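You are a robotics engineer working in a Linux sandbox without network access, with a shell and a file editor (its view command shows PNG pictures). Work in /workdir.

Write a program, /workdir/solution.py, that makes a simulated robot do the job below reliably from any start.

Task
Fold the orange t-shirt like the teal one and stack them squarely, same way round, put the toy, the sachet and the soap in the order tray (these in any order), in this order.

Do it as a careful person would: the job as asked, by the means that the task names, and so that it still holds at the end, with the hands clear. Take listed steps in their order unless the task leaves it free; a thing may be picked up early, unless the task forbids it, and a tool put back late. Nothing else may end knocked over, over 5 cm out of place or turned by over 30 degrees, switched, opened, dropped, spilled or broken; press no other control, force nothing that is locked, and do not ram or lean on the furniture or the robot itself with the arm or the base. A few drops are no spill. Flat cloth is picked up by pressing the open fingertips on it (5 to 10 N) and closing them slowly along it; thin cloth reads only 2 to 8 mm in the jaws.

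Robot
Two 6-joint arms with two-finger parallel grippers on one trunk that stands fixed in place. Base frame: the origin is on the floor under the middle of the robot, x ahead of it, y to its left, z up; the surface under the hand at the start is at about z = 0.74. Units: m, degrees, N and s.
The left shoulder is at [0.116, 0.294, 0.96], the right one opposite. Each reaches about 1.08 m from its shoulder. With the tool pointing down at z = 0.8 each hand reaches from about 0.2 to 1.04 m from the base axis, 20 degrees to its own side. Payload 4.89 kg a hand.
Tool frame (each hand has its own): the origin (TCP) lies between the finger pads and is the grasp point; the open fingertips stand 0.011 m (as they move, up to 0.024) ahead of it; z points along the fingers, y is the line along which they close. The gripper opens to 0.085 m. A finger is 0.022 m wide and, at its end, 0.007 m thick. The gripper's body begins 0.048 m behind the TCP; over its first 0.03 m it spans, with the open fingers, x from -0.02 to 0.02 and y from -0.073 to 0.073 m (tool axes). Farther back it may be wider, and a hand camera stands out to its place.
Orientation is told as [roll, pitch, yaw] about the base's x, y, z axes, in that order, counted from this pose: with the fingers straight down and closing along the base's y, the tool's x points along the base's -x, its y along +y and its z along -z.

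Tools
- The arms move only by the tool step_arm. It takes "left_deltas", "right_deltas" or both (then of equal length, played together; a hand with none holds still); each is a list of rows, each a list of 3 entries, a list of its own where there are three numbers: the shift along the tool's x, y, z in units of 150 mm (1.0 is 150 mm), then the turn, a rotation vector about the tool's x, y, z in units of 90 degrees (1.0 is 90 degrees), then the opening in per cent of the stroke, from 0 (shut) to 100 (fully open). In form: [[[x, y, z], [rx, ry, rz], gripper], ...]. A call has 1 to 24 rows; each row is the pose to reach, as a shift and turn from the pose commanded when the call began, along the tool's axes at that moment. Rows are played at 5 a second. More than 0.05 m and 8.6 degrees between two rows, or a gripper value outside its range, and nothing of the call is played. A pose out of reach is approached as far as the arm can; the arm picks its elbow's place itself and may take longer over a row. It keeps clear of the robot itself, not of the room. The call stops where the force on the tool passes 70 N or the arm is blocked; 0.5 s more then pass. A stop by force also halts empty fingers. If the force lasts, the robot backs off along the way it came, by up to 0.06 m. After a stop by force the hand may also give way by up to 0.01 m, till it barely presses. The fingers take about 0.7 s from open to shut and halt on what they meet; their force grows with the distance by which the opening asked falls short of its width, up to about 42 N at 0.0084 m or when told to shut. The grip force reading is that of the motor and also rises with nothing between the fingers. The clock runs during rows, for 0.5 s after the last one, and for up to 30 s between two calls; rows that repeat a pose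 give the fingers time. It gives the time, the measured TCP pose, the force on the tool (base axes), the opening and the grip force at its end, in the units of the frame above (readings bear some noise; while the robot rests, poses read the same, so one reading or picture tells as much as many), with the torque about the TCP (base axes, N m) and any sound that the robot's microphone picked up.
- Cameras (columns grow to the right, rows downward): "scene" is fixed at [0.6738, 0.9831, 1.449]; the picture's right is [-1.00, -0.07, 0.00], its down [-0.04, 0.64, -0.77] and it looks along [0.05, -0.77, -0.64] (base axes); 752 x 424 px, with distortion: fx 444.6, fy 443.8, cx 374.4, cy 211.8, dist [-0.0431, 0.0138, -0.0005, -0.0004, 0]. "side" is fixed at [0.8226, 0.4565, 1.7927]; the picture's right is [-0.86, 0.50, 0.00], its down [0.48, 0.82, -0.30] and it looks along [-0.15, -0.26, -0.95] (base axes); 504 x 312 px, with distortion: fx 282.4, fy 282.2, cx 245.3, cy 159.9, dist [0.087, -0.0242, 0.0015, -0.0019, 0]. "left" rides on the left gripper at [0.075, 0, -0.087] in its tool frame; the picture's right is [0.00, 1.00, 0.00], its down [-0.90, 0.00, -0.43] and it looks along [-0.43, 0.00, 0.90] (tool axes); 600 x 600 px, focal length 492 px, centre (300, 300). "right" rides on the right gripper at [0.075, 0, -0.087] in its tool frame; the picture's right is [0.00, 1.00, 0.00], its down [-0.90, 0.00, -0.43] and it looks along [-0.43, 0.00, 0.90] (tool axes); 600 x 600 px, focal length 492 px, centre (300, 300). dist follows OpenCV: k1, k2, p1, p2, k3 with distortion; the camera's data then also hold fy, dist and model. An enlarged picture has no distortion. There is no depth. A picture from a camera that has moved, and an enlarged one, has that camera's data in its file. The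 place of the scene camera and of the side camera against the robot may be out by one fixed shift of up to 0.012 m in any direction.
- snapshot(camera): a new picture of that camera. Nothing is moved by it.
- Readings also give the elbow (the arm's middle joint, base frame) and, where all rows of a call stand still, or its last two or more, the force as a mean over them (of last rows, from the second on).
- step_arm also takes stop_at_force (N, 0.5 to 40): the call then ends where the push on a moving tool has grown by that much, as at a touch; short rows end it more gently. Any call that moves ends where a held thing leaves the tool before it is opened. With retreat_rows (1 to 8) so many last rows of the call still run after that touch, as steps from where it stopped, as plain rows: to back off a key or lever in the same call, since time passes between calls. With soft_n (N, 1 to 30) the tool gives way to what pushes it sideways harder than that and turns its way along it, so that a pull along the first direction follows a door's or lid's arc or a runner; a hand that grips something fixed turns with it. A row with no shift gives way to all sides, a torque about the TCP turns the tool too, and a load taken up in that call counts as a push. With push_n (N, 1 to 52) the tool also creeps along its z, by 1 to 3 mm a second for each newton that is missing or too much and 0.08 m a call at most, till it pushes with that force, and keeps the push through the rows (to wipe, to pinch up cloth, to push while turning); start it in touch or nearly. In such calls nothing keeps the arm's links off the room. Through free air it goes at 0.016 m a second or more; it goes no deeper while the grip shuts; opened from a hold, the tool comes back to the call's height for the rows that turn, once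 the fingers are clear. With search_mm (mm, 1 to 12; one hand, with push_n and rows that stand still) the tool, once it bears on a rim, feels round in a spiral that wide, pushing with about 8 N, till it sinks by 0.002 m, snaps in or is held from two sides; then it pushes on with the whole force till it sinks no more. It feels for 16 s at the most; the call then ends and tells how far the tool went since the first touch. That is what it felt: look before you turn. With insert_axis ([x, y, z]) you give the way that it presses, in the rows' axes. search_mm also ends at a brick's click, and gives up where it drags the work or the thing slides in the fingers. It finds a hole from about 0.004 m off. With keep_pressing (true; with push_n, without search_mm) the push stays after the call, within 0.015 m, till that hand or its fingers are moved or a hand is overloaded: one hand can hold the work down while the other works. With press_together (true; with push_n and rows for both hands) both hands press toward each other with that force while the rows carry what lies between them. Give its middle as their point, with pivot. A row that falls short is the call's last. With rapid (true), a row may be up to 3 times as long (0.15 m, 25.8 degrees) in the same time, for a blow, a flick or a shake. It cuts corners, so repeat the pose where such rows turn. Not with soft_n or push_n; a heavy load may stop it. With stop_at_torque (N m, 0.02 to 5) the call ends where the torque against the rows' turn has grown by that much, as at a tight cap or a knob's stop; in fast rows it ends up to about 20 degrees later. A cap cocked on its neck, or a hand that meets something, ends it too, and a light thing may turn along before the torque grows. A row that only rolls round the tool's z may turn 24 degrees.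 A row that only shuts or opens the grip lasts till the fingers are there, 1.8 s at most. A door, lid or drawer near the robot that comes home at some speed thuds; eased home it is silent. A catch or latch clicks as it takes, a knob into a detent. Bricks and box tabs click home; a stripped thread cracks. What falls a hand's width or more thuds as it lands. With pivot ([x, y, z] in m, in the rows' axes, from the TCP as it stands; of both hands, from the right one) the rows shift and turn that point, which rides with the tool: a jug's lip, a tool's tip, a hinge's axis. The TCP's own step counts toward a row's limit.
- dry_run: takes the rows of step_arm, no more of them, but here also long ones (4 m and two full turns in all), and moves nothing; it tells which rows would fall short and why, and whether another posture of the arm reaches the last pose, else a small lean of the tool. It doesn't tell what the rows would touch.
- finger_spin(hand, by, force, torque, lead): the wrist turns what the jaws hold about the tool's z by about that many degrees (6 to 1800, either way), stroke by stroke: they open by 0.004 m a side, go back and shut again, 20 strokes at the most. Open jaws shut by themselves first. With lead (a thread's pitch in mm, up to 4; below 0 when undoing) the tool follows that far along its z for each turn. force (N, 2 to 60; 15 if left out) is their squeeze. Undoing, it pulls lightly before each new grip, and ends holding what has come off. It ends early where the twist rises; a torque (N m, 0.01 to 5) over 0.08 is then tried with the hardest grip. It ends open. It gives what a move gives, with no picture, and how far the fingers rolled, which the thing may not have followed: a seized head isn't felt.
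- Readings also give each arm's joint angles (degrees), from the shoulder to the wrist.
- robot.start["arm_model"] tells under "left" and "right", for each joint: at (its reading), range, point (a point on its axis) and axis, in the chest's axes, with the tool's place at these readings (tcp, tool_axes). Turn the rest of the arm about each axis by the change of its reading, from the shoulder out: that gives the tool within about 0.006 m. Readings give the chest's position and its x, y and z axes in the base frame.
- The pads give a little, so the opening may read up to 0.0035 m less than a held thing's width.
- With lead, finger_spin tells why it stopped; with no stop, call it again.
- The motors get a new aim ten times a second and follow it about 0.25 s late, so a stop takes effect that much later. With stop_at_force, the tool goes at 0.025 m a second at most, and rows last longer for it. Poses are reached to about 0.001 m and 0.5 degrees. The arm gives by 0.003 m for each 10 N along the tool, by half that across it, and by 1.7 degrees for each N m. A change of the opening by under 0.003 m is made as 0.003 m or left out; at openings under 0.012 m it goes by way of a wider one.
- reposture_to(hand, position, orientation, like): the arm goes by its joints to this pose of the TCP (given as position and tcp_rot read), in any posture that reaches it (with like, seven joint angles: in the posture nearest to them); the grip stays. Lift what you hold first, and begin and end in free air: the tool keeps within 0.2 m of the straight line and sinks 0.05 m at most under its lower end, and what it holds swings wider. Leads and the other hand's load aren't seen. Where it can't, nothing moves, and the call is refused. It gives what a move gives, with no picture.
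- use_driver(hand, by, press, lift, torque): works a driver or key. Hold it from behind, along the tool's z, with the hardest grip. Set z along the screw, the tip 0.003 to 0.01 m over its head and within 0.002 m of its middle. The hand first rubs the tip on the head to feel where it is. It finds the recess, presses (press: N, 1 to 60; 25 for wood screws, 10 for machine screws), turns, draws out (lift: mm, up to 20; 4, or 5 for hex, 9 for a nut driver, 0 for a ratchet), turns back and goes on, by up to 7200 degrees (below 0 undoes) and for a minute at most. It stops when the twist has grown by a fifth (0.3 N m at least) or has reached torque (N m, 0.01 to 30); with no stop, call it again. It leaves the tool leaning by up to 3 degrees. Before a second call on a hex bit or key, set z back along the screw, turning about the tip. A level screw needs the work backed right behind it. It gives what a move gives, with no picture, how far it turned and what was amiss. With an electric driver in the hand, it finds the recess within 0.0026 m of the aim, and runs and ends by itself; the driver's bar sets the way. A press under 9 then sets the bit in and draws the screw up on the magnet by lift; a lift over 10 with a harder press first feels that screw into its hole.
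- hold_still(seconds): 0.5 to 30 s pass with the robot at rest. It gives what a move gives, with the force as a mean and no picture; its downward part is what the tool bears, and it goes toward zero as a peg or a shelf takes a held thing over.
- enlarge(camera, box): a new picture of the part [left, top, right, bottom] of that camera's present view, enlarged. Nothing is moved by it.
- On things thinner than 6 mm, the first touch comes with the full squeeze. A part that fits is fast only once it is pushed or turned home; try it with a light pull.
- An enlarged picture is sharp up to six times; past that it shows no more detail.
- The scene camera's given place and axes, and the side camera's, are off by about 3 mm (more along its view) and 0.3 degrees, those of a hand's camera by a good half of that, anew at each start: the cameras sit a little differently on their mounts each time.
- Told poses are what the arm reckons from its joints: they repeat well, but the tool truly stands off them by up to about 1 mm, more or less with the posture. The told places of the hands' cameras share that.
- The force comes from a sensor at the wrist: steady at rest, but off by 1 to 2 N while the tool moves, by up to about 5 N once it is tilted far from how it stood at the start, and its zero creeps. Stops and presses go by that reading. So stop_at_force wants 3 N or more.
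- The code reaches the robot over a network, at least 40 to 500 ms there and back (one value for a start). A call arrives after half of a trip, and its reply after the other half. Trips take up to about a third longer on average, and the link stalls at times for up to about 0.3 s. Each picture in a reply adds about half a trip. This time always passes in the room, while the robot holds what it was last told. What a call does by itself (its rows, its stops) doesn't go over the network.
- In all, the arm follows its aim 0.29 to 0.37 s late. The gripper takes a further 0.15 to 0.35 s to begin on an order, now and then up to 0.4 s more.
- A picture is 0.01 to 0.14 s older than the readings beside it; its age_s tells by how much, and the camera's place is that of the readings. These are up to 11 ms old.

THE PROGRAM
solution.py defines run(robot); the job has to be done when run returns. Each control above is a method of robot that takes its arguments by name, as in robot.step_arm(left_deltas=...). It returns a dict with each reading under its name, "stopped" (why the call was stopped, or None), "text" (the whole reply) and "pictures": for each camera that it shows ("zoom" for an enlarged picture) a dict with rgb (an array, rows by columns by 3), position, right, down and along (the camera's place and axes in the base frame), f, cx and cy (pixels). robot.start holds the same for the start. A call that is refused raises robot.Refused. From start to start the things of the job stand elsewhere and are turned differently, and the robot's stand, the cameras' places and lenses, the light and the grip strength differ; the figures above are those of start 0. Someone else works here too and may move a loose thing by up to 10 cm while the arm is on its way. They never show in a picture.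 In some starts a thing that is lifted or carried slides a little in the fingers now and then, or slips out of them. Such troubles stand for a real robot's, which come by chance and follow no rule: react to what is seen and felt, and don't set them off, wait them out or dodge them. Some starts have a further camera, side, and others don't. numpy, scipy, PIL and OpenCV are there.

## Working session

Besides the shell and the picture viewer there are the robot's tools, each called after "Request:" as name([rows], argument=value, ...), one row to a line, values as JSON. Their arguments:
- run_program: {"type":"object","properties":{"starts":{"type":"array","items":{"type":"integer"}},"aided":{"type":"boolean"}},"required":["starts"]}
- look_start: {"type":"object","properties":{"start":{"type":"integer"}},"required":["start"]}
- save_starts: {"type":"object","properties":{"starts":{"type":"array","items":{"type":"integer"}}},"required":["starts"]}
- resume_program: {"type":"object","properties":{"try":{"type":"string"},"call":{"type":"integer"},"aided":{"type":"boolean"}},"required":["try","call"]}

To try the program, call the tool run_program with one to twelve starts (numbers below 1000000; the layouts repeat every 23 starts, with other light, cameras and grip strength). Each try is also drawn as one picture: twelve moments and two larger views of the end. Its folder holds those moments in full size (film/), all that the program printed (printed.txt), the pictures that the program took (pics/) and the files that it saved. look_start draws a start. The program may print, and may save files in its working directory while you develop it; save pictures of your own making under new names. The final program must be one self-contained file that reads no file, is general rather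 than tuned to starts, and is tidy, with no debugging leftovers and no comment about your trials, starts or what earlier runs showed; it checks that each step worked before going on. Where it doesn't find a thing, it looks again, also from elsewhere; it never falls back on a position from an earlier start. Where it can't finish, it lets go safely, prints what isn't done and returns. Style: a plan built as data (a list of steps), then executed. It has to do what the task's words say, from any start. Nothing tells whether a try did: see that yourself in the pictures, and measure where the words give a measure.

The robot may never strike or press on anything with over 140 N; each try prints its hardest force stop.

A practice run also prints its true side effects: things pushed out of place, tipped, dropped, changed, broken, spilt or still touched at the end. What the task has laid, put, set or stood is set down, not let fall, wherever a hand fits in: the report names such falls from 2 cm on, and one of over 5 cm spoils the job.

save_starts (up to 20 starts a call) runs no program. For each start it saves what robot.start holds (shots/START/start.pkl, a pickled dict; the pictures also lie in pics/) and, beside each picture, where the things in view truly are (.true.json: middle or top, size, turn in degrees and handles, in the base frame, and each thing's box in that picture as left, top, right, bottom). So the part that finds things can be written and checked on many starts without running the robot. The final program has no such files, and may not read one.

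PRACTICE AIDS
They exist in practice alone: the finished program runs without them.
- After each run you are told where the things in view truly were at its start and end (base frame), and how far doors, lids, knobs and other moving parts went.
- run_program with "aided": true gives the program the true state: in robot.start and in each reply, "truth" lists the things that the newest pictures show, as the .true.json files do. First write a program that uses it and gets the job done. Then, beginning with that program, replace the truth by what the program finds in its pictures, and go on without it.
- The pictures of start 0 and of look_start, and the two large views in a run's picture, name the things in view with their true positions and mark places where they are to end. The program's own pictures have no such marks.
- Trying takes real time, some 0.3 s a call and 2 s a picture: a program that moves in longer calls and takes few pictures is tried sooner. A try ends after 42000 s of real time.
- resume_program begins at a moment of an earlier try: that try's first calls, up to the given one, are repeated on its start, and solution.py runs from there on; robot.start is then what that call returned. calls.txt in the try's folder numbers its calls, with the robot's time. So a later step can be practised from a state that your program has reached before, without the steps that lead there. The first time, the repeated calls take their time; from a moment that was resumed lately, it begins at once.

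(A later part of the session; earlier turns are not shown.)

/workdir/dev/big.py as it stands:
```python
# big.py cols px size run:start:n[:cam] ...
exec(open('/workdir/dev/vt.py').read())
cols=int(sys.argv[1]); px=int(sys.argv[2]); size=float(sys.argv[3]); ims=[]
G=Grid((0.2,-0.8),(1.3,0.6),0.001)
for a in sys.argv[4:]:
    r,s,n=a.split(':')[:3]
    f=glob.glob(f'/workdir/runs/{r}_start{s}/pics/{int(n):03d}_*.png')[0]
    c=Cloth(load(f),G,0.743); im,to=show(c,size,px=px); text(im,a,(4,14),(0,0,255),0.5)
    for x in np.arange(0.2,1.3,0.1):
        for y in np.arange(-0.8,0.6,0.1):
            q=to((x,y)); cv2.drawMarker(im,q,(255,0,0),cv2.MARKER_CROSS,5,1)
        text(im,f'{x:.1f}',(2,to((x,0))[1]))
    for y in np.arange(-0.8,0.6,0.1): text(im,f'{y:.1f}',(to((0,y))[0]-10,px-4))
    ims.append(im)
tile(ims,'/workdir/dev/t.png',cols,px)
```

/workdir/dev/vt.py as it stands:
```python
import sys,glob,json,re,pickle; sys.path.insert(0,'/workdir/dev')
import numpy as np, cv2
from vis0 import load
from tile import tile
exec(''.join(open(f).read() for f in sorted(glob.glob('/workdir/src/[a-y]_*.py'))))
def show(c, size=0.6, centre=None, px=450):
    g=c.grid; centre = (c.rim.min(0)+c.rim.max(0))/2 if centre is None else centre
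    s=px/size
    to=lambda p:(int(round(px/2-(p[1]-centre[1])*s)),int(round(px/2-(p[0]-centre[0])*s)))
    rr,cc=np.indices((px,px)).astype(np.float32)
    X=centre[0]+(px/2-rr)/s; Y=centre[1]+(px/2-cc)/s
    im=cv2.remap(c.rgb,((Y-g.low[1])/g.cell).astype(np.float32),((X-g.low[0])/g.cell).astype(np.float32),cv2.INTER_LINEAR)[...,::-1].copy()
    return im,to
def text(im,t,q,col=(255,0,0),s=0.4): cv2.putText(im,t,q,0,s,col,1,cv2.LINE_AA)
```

View /workdir/dev/t.png

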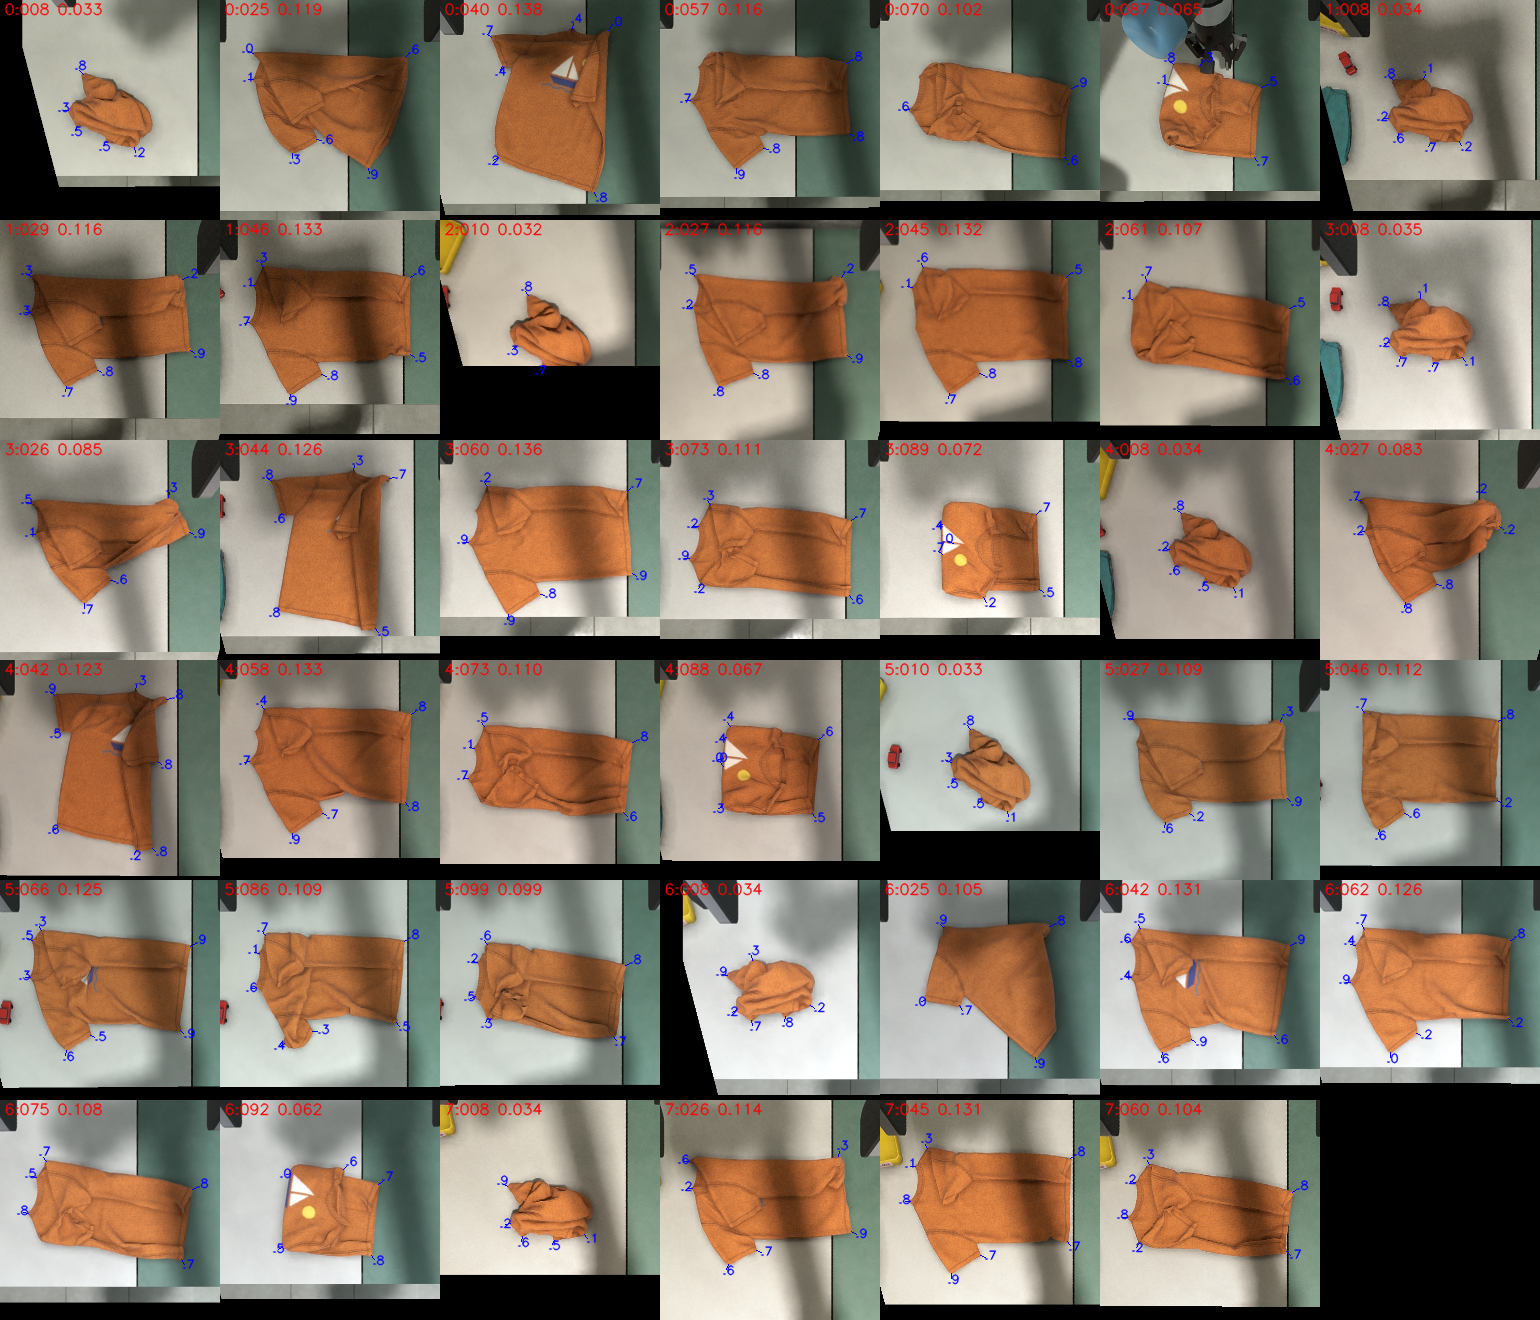

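```bash
cd /workdir; python3 dev/big.py 4 390 0.56 010:3:60 010:3:73 010:3:89 010:2:61 010:7:45 010:7:60 010:6:75 010:6:92 010:4:58 010:4:73 010:4:88 010:0:70; sed -n '/STEP fold_near/,/STEP goods/p' runs/010_start4/log.txt | cut -c1-250
```

```text
STEP fold_near_side
[46] 6r t=103.3 real=6 l [0.472,-0.066,0.849] [0,0,-91] F[-0.2,-0.3,-0.1] w0.036 g0.1 | r [0.559,-0.376,0.85] [0,0,-91] F[0.2,-0.5,0.1] w0.0309 g0.1  
[47] snapshot left t=None real=1
pinch left [ 0.459 -0.067] adjusted [-0.002  0.   ] yaw -91.371 lean [0. 0.]
[48] snapshot right t=None real=2
   TRUTH [[0.744, -0.386, 0.746], [0.571, -0.396, 0.742], [0.465, -0.047, 0.742], [0.691, -0.026, 0.754]] neck [0.717, 0.049, 0.742] open 0.71 top 0.773
pinch right [ 0.552 -0.376] adjusted [ 0.003 -0.   ] yaw -91.371 lean [0. 0.]
[49] 4r t=106.7 real=58 l [0.472,-0.066,0.766] [0,0,-91] F[0.6,-0.4,4.6] w0.0021 g43.7 | r [0.561,-0.378,0.766] [0,0,-92] F[0.0,-0.6,2.3] w0.0021 g44.0  
[50] 5r t=109.3 real=94 l [0.477,-0.067,0.868] [0,0,-91] F[-0.1,-0.4,-0.3] w0.0021 g43.7 | r [0.502,-0.374,0.802] [0,0,-92] F[0.2,-0.6,0.3] w0.0021 g44.4  
[51] snapshot scene t=None real=6
   TRUTH [[0.68, -0.396, 0.746], [0.508, -0.393, 0.767], [0.474, -0.047, 0.843], [0.655, -0.033, 0.754]] neck [0.683, 0.043, 0.742] open 0.69 top 0.854
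[52] 8r t=111.9 real=83 l [0.677,-0.072,0.78] [-26,-1,-91] F[-1.1,-0.1,-0.6] w0.0021 g43.5 | r [0.574,-0.376,0.771] [-26,-1,-91] F[-2.3,-1.6,-0.2] w0.0021 g44.3  
[53] snapshot scene t=None real=5
   TRUTH [[0.681, -0.396, 0.746], [0.548, -0.395, 0.751], [0.664, -0.052, 0.758], [0.655, -0.033, 0.751]] neck [0.683, 0.043, 0.742] open 0.6 top 0.777
[54] 1r t=113.7 real=46 l [0.677,-0.072,0.779] [-26,-1,-91] F[-0.6,0.4,-0.6] w0.036 g0.1 | r [0.574,-0.377,0.772] [-26,-1,-91] F[-2.2,-1.7,2.1] w0.036 g0.1  
[55] 3r t=115.9 real=39 l [0.706,-0.072,0.864] [-26,-1,-91] F[-0.9,0.6,-0.7] w0.036 g0.0 | r [0.604,-0.378,0.854] [-26,-1,-91] F[-2.1,-2.1,-0.5] w0.036 g0.1  
[56] 6r t=119.0 real=5 l [0.512,0.267,1.08] [0,0,0] F[-0.4,-0.5,-0.1] w0.0852 g0.0 | r [0.529,-0.195,1.331] [0,0,0] F[-0.1,-1.1,-0.1] w0.0852 g0.0  
[57] snapshot right t=None real=2
   TRUTH [[0.681, -0.396, 0.746], [0.558, -0.397, 0.752], [0.668, -0.063, 0.759], [0.661, -0.04, 0.758]] neck [0.683, 0.043, 0.742] open 0.59 top 0.776
LOOK area 0.108 print 0.0
STRIP want 0.216 widths [0.233 0.244] stray 0.004 0.009 length 0.475 neck [ 0.47  -0.123] shift 0.084 moved [-0.018 -0.068] turn -4.519
STEP fold_in_half
[58] 6r t=122.3 real=5 l [0.78,0.013,0.851] [0,5,-6] F[-0.1,0.2,-0.6] w0.0372 g0.2 | r [0.589,0.033,0.85] [0,-5,-6] F[0.6,0.1,0.4] w0.0372 g0.0  
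[59] snapshot left t=None real=1
pinch left [0.78  0.024] adjusted [-0.    -0.002] yaw -5.891 lean [-4.974  0.513]
[60] snapshot right t=None real=1
   TRUTH [[0.681, -0.396, 0.746], [0.558, -0.397, 0.752], [0.668, -0.063, 0.759], [0.661, -0.04, 0.758]] neck [0.683, 0.043, 0.742] open 0.59 top 0.776
pinch right [0.594 0.043] adjusted [-0.    -0.001] yaw -5.891 lean [ 4.974 -0.513]
[61] 4r t=125.5 real=68 l [0.781,0.01,0.769] [0,5,-6] F[-0.5,0.0,7.1] w0.0027 g43.5 | r [0.591,0.03,0.767] [0,-5,-6] F[0.6,-0.6,2.1] w0.0027 g43.7  
[62] 10r t=128.4 real=96 l [0.766,-0.117,0.881] [-2,5,-6] F[0.0,-0.4,-0.2] w0.0027 g44.1 | r [0.578,-0.099,0.884] [0,-5,-6] F[1.2,-0.1,0.0] w0.0027 g43.4  
[63] snapshot scene t=None real=6
   TRUTH [[0.675, -0.286, 0.746], [0.543, -0.284, 0.753], [0.61, -0.096, 0.745], [0.668, -0.1, 0.768]] neck [0.673, -0.091, 0.867] open 0.38 top 0.881
[64] snapshot right t=None real=10
   TRUTH [[0.675, -0.286, 0.746], [0.543, -0.284, 0.753], [0.61, -0.096, 0.745], [0.667, -0.1, 0.768]] neck [0.673, -0.091, 0.867] open 0.38 top 0.881
HEM expected 0.189 -0.121 seen None ahead 0.051
[65] 6r t=130.8 real=122 l [0.758,-0.179,0.777] [-5,0,-6] F[-0.9,0.5,4.2] w0.0027 g43.9 | r [0.572,-0.162,0.776] [0,-5,-6] F[0.6,0.0,1.8] w0.0027 g43.5  
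[66] 1r t=134.3 real=132 l [0.758,-0.179,0.778] [-5,0,-6] F[0.1,-0.4,0.0] w0.0369 g0.0 | r [0.572,-0.162,0.776] [0,-5,-6] F[0.3,-0.1,-0.2] w0.0369 g0.0  
[67] 3r t=135.6 real=37 l [0.759,-0.188,0.863] [-5,0,-6] F[-0.3,-0.5,-0.7] w0.0369 g0.1 | r [0.567,-0.173,0.864] [0,-5,-6] F[0.9,-0.3,-0.1] w0.0369 g0.0  
[68] 6r t=138.9 real=11 l [0.512,0.267,1.08] [0,0,0] F[-0.1,-0.2,0.0] w0.0852 g0.1  
[69] 5r t=140.8 real=3 r [0.531,-0.194,1.329] [0,0,0] F[0.2,-0.5,0.3] w0.0852 g0.0  
[70] snapshot right t=None real=2
   TRUTH [[0.683, -0.281, 0.746], [0.547, -0.285, 0.752], [0.611, -0.094, 0.748], [0.659, -0.115, 0.745]] neck [0.66, -0.207, 0.757] open 0.38 top 0.787
LOOK area 0.065 print 8.7
PACKET run 0.111 0.392 reach -0.265 -0.003 size 0.282 0.262 area 0.065
STEP stack
[71] 2r t=143.3 real=4 l [0.553,0.249,1.13] [0,25,-19] F[-0.2,-0.1,-1.1] w0.0852 g0.1  
[72] snapshot left t=None real=2
PILE [0.527 0.258] 3.821
[73] 6r t=145.6 real=4 r [0.538,-0.274,0.851] [0,-30,-6] F[1.7,-0.1,0.7] w0.0456 g0.1  
[74] 8r t=148.1 real=4 l [0.722,-0.288,0.85] [0,-20,-6] F[0.8,0.1,0.5] w0.0459 g0.1  
[75] snapshot left t=None real=1
pinch left [ 0.728 -0.308] adjusted [-0.    -0.003] yaw -5.897 lean [19.894 -2.055]
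[76] snapshot right t=None real=1
   TRUTH [[0.683, -0.281, 0.746], [0.547, -0.285, 0.752], [0.611, -0.094, 0.748], [0.659, -0.115, 0.745]] neck [0.66, -0.207, 0.757] open 0.38 top 0.787
pinch right [ 0.549 -0.292] adjusted [-0.    -0.002] yaw -5.897 lean [29.841 -3.082]
[77] 4r t=151.9 real=81 l [0.722,-0.291,0.77] [0,-20,-6] F[0.5,1.2,6.7] w0.0039 g44.0 | r [0.54,-0.274,0.768] [0,-30,-6] F[2.8,-1.0,5.3] w0.0045 g43.5  
[78] 10r t=154.7 real=111 l [0.748,-0.12,1.064] [-10,-2,-6] F[-0.5,-0.5,-0.7] w0.0039 g43.9 | r [0.566,-0.109,1.069] [1,-10,-6] F[1.4,-0.9,-0.8] w0.0045 g43.9  
[79] snapshot scene t=None real=6
   TRUTH [[0.705, -0.112, 1.058], [0.567, -0.11, 1.055], [0.628, -0.078, 0.768], [0.641, -0.092, 0.759]] neck [0.676, -0.061, 0.742] open 0.17 top 1.066
[80] 22r t=160.1 real=255 l [0.34,0.336,1.078] [0,0,94] F[-0.1,-0.7,-0.5] w0.0036 g43.7 | r [0.353,0.158,1.079] [0,0,94] F[0.3,-0.4,-0.4] w0.0039 g43.5  
[81] snapshot scene t=None real=7
   TRUTH [[0.336, 0.296, 1.075], [0.353, 0.159, 1.065], [0.409, 0.152, 0.764], [0.429, 0.139, 0.765]] neck [0.496, 0.108, 0.755] open 0.25 top 1.079
[82] 15r t=164.1 real=130 l [0.624,0.355,0.811] [0,0,94] F[-4.3,1.2,9.2] w0.0036 g43.6 | r [0.638,0.18,0.812] [0,0,94] F[-2.9,-1.2,6.5] w0.0039 g44.3  
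[83] snapshot scene t=None real=6
   TRUTH [[0.631, 0.318, 0.807], [0.638, 0.181, 0.798], [0.413, 0.155, 0.761], [0.431, 0.14, 0.765]] neck [0.498, 0.112, 0.749] open 0.36 top 0.817
[84] 1r t=168.0 real=111 l [0.625,0.355,0.812] [0,0,94] F[-0.5,-0.3,0.2] w0.0459 g0.0 | r [0.637,0.18,0.814] [0,0,94] F[-0.1,-1.1,-0.6] w0.0465 g0.1  
[85] 3r t=169.3 real=23 l [0.634,0.356,0.897] [0,0,94] F[0.1,0.0,-0.7] w0.0459 g0.0 | r [0.647,0.18,0.897] [0,0,94] F[1.1,-0.9,-0.9] w0.0465 g0.1  
[86] 7r t=172.3 real=4 l [0.634,0.357,1.017] [0,0,94] F[-0.6,-0.2,0.2] w0.0459 g0.1 | r [0.529,-0.3,1.1] [0,0,0] F[0.2,-1.2,-0.6] w0.0852 g0.0  
[87] 6r t=174.2 real=3 l [0.556,0.25,1.129] [0,26,-19] F[-1.0,0.7,-0.7] w0.0852 g0.1  
[88] snapshot left t=None real=2
STACKED run -0.183 0.124 reach -0.15 0.12 size 0.307 0.27 area 0.062
[89] snapshot scene t=None real=2
   TRUTH [[0.638, 0.312, 0.788], [0.654, 0.183, 0.786], [0.413, 0.154, 0.761], [0.431, 0.14, 0.765]] neck [0.498, 0.112, 0.748] open 0.37 top 0.816
STEP goods
```

View /workdir/dev/t.png

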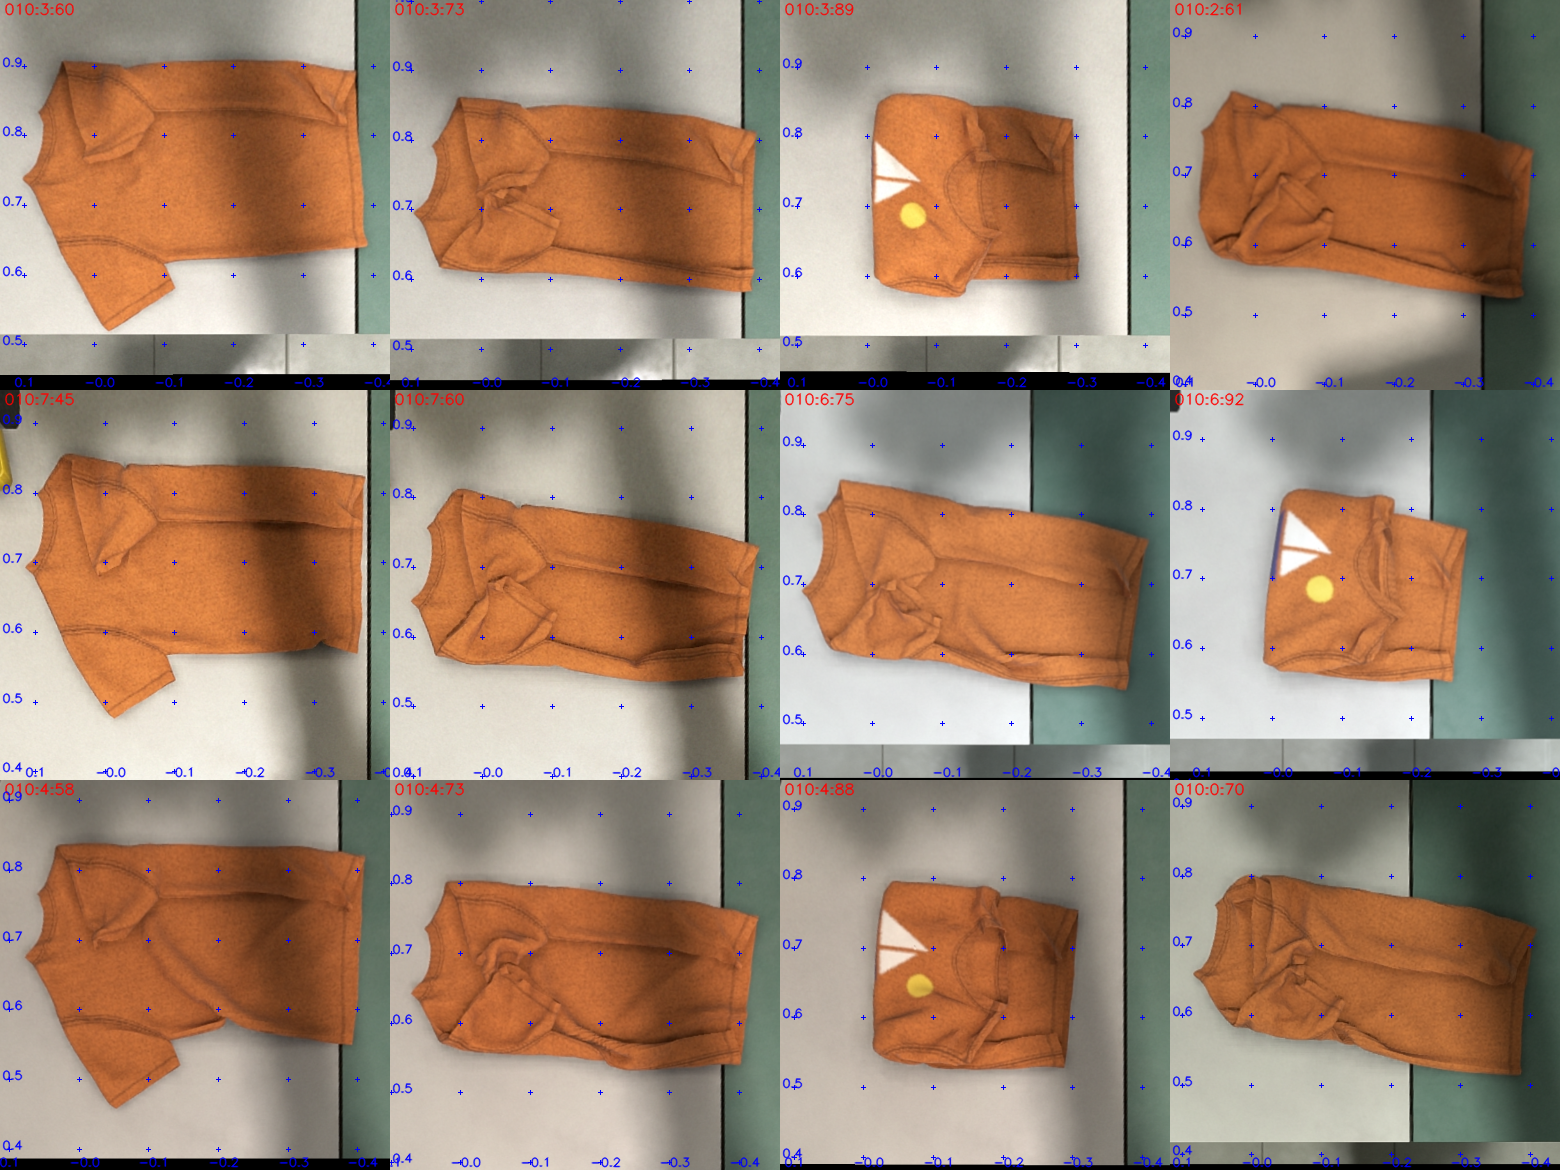

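```bash
cd /workdir; ls; wc -l src/* dev/*.py; cat src/a_core.py
```

```text
__pycache__
dev
pics
runs
shots
solution.py
src
src_009
start0
   297 src/a_core.py
    66 src/b_boxes.py
   141 src/b_cloth.py
   224 src/c_hands.py
    51 src/d_eyes.py
   210 src/e_open.py
   201 src/f_fold.py
   133 src/g_things.py
    15 dev/big.py
    36 dev/devkit.py
    50 dev/e1.py
    78 dev/e2.py
   153 dev/e3.py
    24 dev/e4.py
    29 dev/e5.py
    44 dev/e6.py
     9 dev/kin.py
    93 dev/lib0.py
    16 dev/looks.py
    13 dev/m3.py
    11 dev/m3b.py
    67 dev/m5.py
    48 dev/mock.py
    10 dev/mont.py
    16 dev/mont2.py
    11 dev/t1.py
     8 dev/t2.py
    20 dev/t3.py
    17 dev/t4.py
    14 dev/t5.py
    13 dev/t6.py
    18 dev/t7.py
    15 dev/tile.py
    33 dev/vis0.py
    14 dev/vt.py
  2198 total
import itertools
import math

import cv2
import numpy as np
from scipy import ndimage, optimize
from scipy.spatial.transform import Rotation

HANDS = ("left", "right")
SIDE = {"left": 1.0, "right": -1.0}
OTHER = {"left": "right", "right": "left"}
DOWN = np.diag([-1.0, 1.0, -1.0])
UP = np.array([0.0, 0.0, 1.0])
TABLE = 0.74
STROKE = 0.085
MAX_STRETCH = 0.808


class Trouble(Exception):
    """A step could not be done."""


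# ---------------------------------------------------------------- geometry

def vec(*values):
    return np.array(values, float)


def at(xy, z):
    return vec(xy[0], xy[1], z)


def unit(v):
    return np.asarray(v, float) / max(np.linalg.norm(v), 1e-9)


def way(degrees):
    return vec(math.cos(math.radians(degrees)), math.sin(math.radians(degrees)))


def bearing(v):
    return math.degrees(math.atan2(v[1], v[0]))


def wrap(degrees, period=360.0):
    return (degrees + period / 2) % period - period / 2


def across(v):
    return vec(-v[1], v[0])


def tipped(yaw, lean):
    """Tool axes (for many, too): fingers down, turned by yaw, then tipped along a level vector of degrees."""
    yaw, lean = np.asarray(yaw, float), np.asarray(lean, float)
    tip = Rotation.from_rotvec(lean[..., [1, 0, 0]] * vec(1, -1, 0), degrees=True)
    return (tip * Rotation.from_rotvec(yaw[..., None] * UP, degrees=True)).as_matrix() @ DOWN


def tool(yaw=0.0, pitch=0.0):
    return tipped(yaw, pitch * way(yaw))


def tips_ahead(opening):
    """How far the fingertips stand ahead of the TCP at an opening given in per cent."""
    swing = 0.0376 - STROKE * (1 - opening / 100) / 2
    return math.sqrt(0.0571 ** 2 - swing ** 2) - 0.0325


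def tcp_over(tips, axes, opening):
    """TCP position that centres the fingertips on a point, with their lowest edge at its height."""
    sag = 0.009 * np.abs(axes[..., 2, 0]) + (STROKE * opening / 200 + 0.003) * np.abs(axes[..., 2, 1])
    return tips - tips_ahead(opening) * axes[..., 2] + np.asarray(sag)[..., None] * UP


def shoulder(hand):
    return vec(0.06, 0.42 * SIDE[hand], 0.96)


def outward(hand, position):
    return bearing(position[:2] - shoulder(hand)[:2])


class Posture:
    """How an arm stands for each of a number of tool poses: whether it reaches, and balls that cover it."""

    UPPER_ARM, FOREARM = 0.425, 0.392
    RADII = np.array([0.014, 0.02, 0.026] * 2 + [0.03] * 2 + [0.045] * 4 + [0.047] * 3 + [0.046, 0.05, 0.055] + [0.06] * 4)

    def __init__(self, hand, position, axes, opening=100.0):
        position, axes, side = np.reshape(position, (-1, 3)), np.reshape(axes, (-1, 3, 3)), SIDE[hand]
        wrist = position - 0.242 * axes[..., 2] - shoulder(hand)
        angle = np.arctan2(wrist[:, 1], wrist[:, 0]) + side * np.arcsin(0.134 / np.maximum(np.hypot(*wrist.T[:2]), 0.135))
        ahead = np.stack([np.cos(angle), np.sin(angle), 0 * angle], 1)
        outer = side * np.cross(UP, ahead)
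        link = side * np.cross(axes[..., 2], outer)
        bend = np.linalg.norm(link, axis=1)
        joint = wrist - 0.1 * link / np.maximum(bend, 1e-6)[:, None]
        run, rise = np.sum(joint * ahead, 1), joint[:, 2]
        self.stretch = np.hypot(run, rise)
        self.roll = np.degrees(np.arctan2(np.sum(link * axes[..., 1], 1), -np.sum(link * axes[..., 0], 1)))
        self.reached = (self.stretch > 0.2) & (self.stretch <= MAX_STRETCH) & (bend > 0.5) & (np.abs(self.roll) < 168)

        cosine = (self.UPPER_ARM ** 2 + self.stretch ** 2 - self.FOREARM ** 2) / (2 * self.UPPER_ARM * self.stretch)
        slope = np.arctan2(rise, run) + np.arccos(np.clip(cosine, -1, 1))
        elbow = self.UPPER_ARM * (np.cos(slope)[:, None] * ahead + np.sin(slope)[:, None] * UP)
        arm = ([joint + shift * outer for shift in (-0.02, 0.06, 0.135)] +
               [(1 - part) * (joint + 0.134 * outer) + part * elbow - 0.007 * outer for part in (0.2, 0.45, 0.7, 1.0)] +
               [part * elbow - 0.138 * outer for part in (1.0, 0.7, 0.4)])
        half = STROKE * opening / 200
        gripper = np.array([(0, s * y, z) for s in (1, -1) for y, z in ((half + 0.004, 0.008), (half + 0.02, -0.028), (0.05, -0.063))] +
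                           [(0.075, y, -0.1) for y in (0.02, -0.02)] + [(0, 0, -back) for back in (0.1, 0.15, 0.2, 0.25)])
        self.balls = np.concatenate([position[:, None] + gripper @ axes.transpose(0, 2, 1), shoulder(hand) + np.stack(arm, 1)], 1)
        room = self.balls[..., 2] - self.RADII - TABLE
        self.fits = self.reached & (room[:, 6:8].min(1) > 0.014) & (room[:, 8:].min(1) > 0.04)


def gap_between(left, right):
    """Free distance between the two arms, given the balls of their postures."""
    squares = np.sum(left ** 2, -1)[..., :, None] + np.sum(right ** 2, -1)[..., None, :] - 2 * left @ np.swapaxes(right, -1, -2)
    return np.min(np.sqrt(np.maximum(squares, 0)) - Posture.RADII[:, None] - Posture.RADII, axis=(-1, -2))


def reaches(hand, position, axes):
    return Posture(hand, position, axes).reached[0]


def wrist_turn(hand, start, goal):
    """Rotation vector from one pose to another, the way round that the wrist allows."""
    turn = Rotation.from_matrix(start[1].T @ goal[1]).as_rotvec()
    roll = np.diff(Posture(hand, [start[0], goal[0]], [start[1], goal[1]]).roll)[0]
    if abs(turn[2]) > 0.5 and abs(roll - math.degrees(turn[2])) > 180:
        return turn - 2 * math.pi * unit(turn)
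    return turn


# ---------------------------------------------------------------- arms

class Arms:
    """Moves the two hands through base-frame waypoints (position, axes, opening)."""

    def __init__(self, robot):
        self.robot = robot
        self.position, self.axes, self.width, self.force = {}, {}, {}, {}
        self.read(robot.start)
        self.opening = {h: 0.0 if self.width[h] < 0.02 else min(100.0, 100 * self.width[h] / STROKE) for h in HANDS}

    def read(self, reply):
        self.reply = reply
        for h in HANDS:
            self.position[h] = np.array(reply[h + "_position"], float)
            self.axes[h] = Rotation.from_euler("xyz", reply[h + "_tcp_rot"], degrees=True).as_matrix() @ DOWN
            self.width[h] = reply[h + "_width"]
            self.force[h] = np.array(reply[h + "_contact_force"], float)

    def pose(self, hand):
        return self.position[hand], self.axes[hand], self.opening[hand]

    def row(self, hand, pose):
        own = self.axes[hand].T
        shift = own @ (pose[0] - self.position[hand]) / 0.15
        turn = Rotation.from_matrix(own @ pose[1]).as_rotvec(degrees=True) / 90
        return [shift.tolist(), turn.tolist(), float(np.clip(pose[2], 0, 100))]

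    def rows_through(self, routes, step, swing):
        """Poses row by row. The hands pass their waypoints together; a fourth entry asks for so many rows."""
        now = {h: self.pose(h) for h in routes}
        poses = {h: [] for h in routes}
        for k in range(max(map(len, routes.values()))):
            count, goal, turn = 1, {}, {}
            for h, route in routes.items():
                point = (tuple(route[k]) if k < len(route) else ()) + (None,) * 4
                goal[h] = tuple(old if new is None else new for old, new in zip(now[h], point))
                turn[h] = wrist_turn(h, now[h], goal[h])
                count = max(count, point[3] or 1, math.ceil(np.linalg.norm(goal[h][0] - now[h][0]) / step),
                            math.ceil(math.degrees(np.linalg.norm(turn[h])) / swing))
            for h in routes:
                for part in np.arange(1, count + 1) / count:
                    poses[h].append((now[h][0] + part * (goal[h][0] - now[h][0]),
                                     now[h][1] @ Rotation.from_rotvec(part * turn[h]).as_matrix(),
                                     now[h][2] + part * (goal[h][2] - now[h][2])))
            now = goal
        return poses

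    def move(self, routes, step=0.046, swing=7.8, **options):
        """Plays the routes; returns why the robot stopped early, or None."""
        poses = self.rows_through(routes, step, swing)
        if step > 0.046 or swing > 7.8:
            options["rapid"] = True
        total = len(next(iter(poses.values())))
        size = math.ceil(total / math.ceil(total / 24))
        for first in range(0, total, size):
            part = {h: rows[first:first + size] for h, rows in poses.items()}
            deltas = {h + "_deltas": [self.row(h, pose) for pose in rows] for h, rows in part.items()}
            self.read(self.robot.step_arm(**deltas, **options))
            if self.reply["stopped"]:
                return self.reply["stopped"]
            for h, rows in part.items():
                self.opening[h] = rows[-1][2]
            if any(np.linalg.norm(self.position[h] - rows[-1][0]) > 0.035 for h, rows in part.items()):
                return "the arm fell short"
        return None

    def hurry(self, routes):
        """Moves empty hands quickly through free air: together, or one after the other where they would meet."""
        parts = [routes]
        if len(routes) == 2:
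            poses = self.rows_through(routes, 0.05, 11.0)
            left, right = (Posture(h, *zip(*(pose[:2] for pose in [self.pose(h)] + poses[h]))).balls for h in HANDS)
            gaps = gap_between(left[:, None], right[None])
            least = [np.diagonal(gaps).min(), min(gaps[:, 0].min(), gaps[-1].min()), min(gaps[0].min(), gaps[:, -1].min())]
            orders = [parts] + [[{h: routes[h]} for h in hands] for hands in (HANDS, HANDS[::-1])]
            parts = orders[int(np.argmax(np.minimum(least, 0.02)))]
        for part in parts:
            why = self.move(part, step=0.10, swing=22.0)
            if why:
                return why
        return None

    def picture(self, camera):
        return self.robot.snapshot(camera=camera)["pictures"][camera]


# ---------------------------------------------------------------- pictures

def project(picture, points):
    """Pixel columns, rows and depths of base-frame points."""
    offset = np.asarray(points, np.float32) - picture["position"].astype(np.float32)
    depth = offset @ picture["along"].astype(np.float32)
    x, y = (offset @ picture[k].astype(np.float32) / np.maximum(depth, 1e-3) for k in ("right", "down"))
    if "dist" in picture:
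        k1, k2, p1, p2, k3 = picture["dist"]
        r2 = np.minimum(x * x + y * y, 2.0)
        gain = 1 + r2 * (k1 + r2 * (k2 + r2 * k3))
        x, y = (x * gain + 2 * p1 * x * y + p2 * (r2 + 2 * x * x), y * gain + p1 * (r2 + 2 * y * y) + 2 * p2 * x * y)
    return picture["cx"] + picture["f"] * x, picture["cy"] + picture.get("fy", picture["f"]) * y, depth


class Grid:
    """A level raster over the table: rows run along x, columns along y."""

    def __init__(self, low, high, cell):
        self.low, self.cell = vec(*low), cell
        self.shape = tuple(int((b - a) / cell) for a, b in zip(low, high))
        self.xy = (self.low + cell * np.stack(np.indices(self.shape), -1)).astype(np.float32)

    def index(self, points):
        return (np.asarray(points) - self.low) / self.cell

    def place(self, indices):
        return self.low + self.cell * np.asarray(indices, float)

    def view(self, picture, z, image=None):
        """The picture (or an image of its size) as it falls on the plane at height z, and where it covers."""
        image = picture["rgb"] if image is None else image
        u, v, depth = project(picture, np.dstack([self.xy, np.full(self.shape, z, np.float32)]))
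        seen = (depth > 0.02) & (u > 1) & (v > 1) & (u < image.shape[1] - 1) & (v < image.shape[0] - 1)
        u, v = (np.where(seen, c - 0.5, -9).astype(np.float32) for c in (u, v))
        return cv2.remap(image, u, v, cv2.INTER_LINEAR), seen


# Hue range in degrees, least saturation and least brightness (0 to 1).
COLOURS = {
    "orange": (13, 35, 0.42, 0.08),
    "teal": (160, 200, 0.33, 0.12),
    "toy": (-16, 10, 0.50, 0.12),
    "soap": (115, 160, 0.35, 0.12),
    "sachet": (245, 295, 0.25, 0.12),
    "tray": (39, 64, 0.50, 0.12),
}


def coloured(rgb, name):
    low, high, saturation, brightness = COLOURS[name]
    hsv = cv2.cvtColor(cv2.GaussianBlur(rgb.astype(np.float32) / 255, (0, 0), 0.8), cv2.COLOR_RGB2HSV)
    return ((hsv[..., 0] - low) % 360 <= high - low) & (hsv[..., 1] > saturation) & (hsv[..., 2] > brightness)


def disc(radius):
    size = 2 * max(1, int(round(radius))) + 1
    return cv2.getStructuringElement(cv2.MORPH_ELLIPSE, (size, size))


def morph(mask, operation, radius):
    return cv2.morphologyEx(mask.astype(np.uint8), operation, disc(radius)) > 0


def largest(mask):
    labels, count = ndimage.label(mask)
    if count == 0:
        return mask
    return labels == 1 + np.argmax(np.bincount(labels.ravel())[1:])


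def outline(grid, mask):
    contours, _ = cv2.findContours(mask.astype(np.uint8), cv2.RETR_EXTERNAL, cv2.CHAIN_APPROX_NONE)
    return grid.place(max(contours, key=len)[:, 0, ::-1])
```

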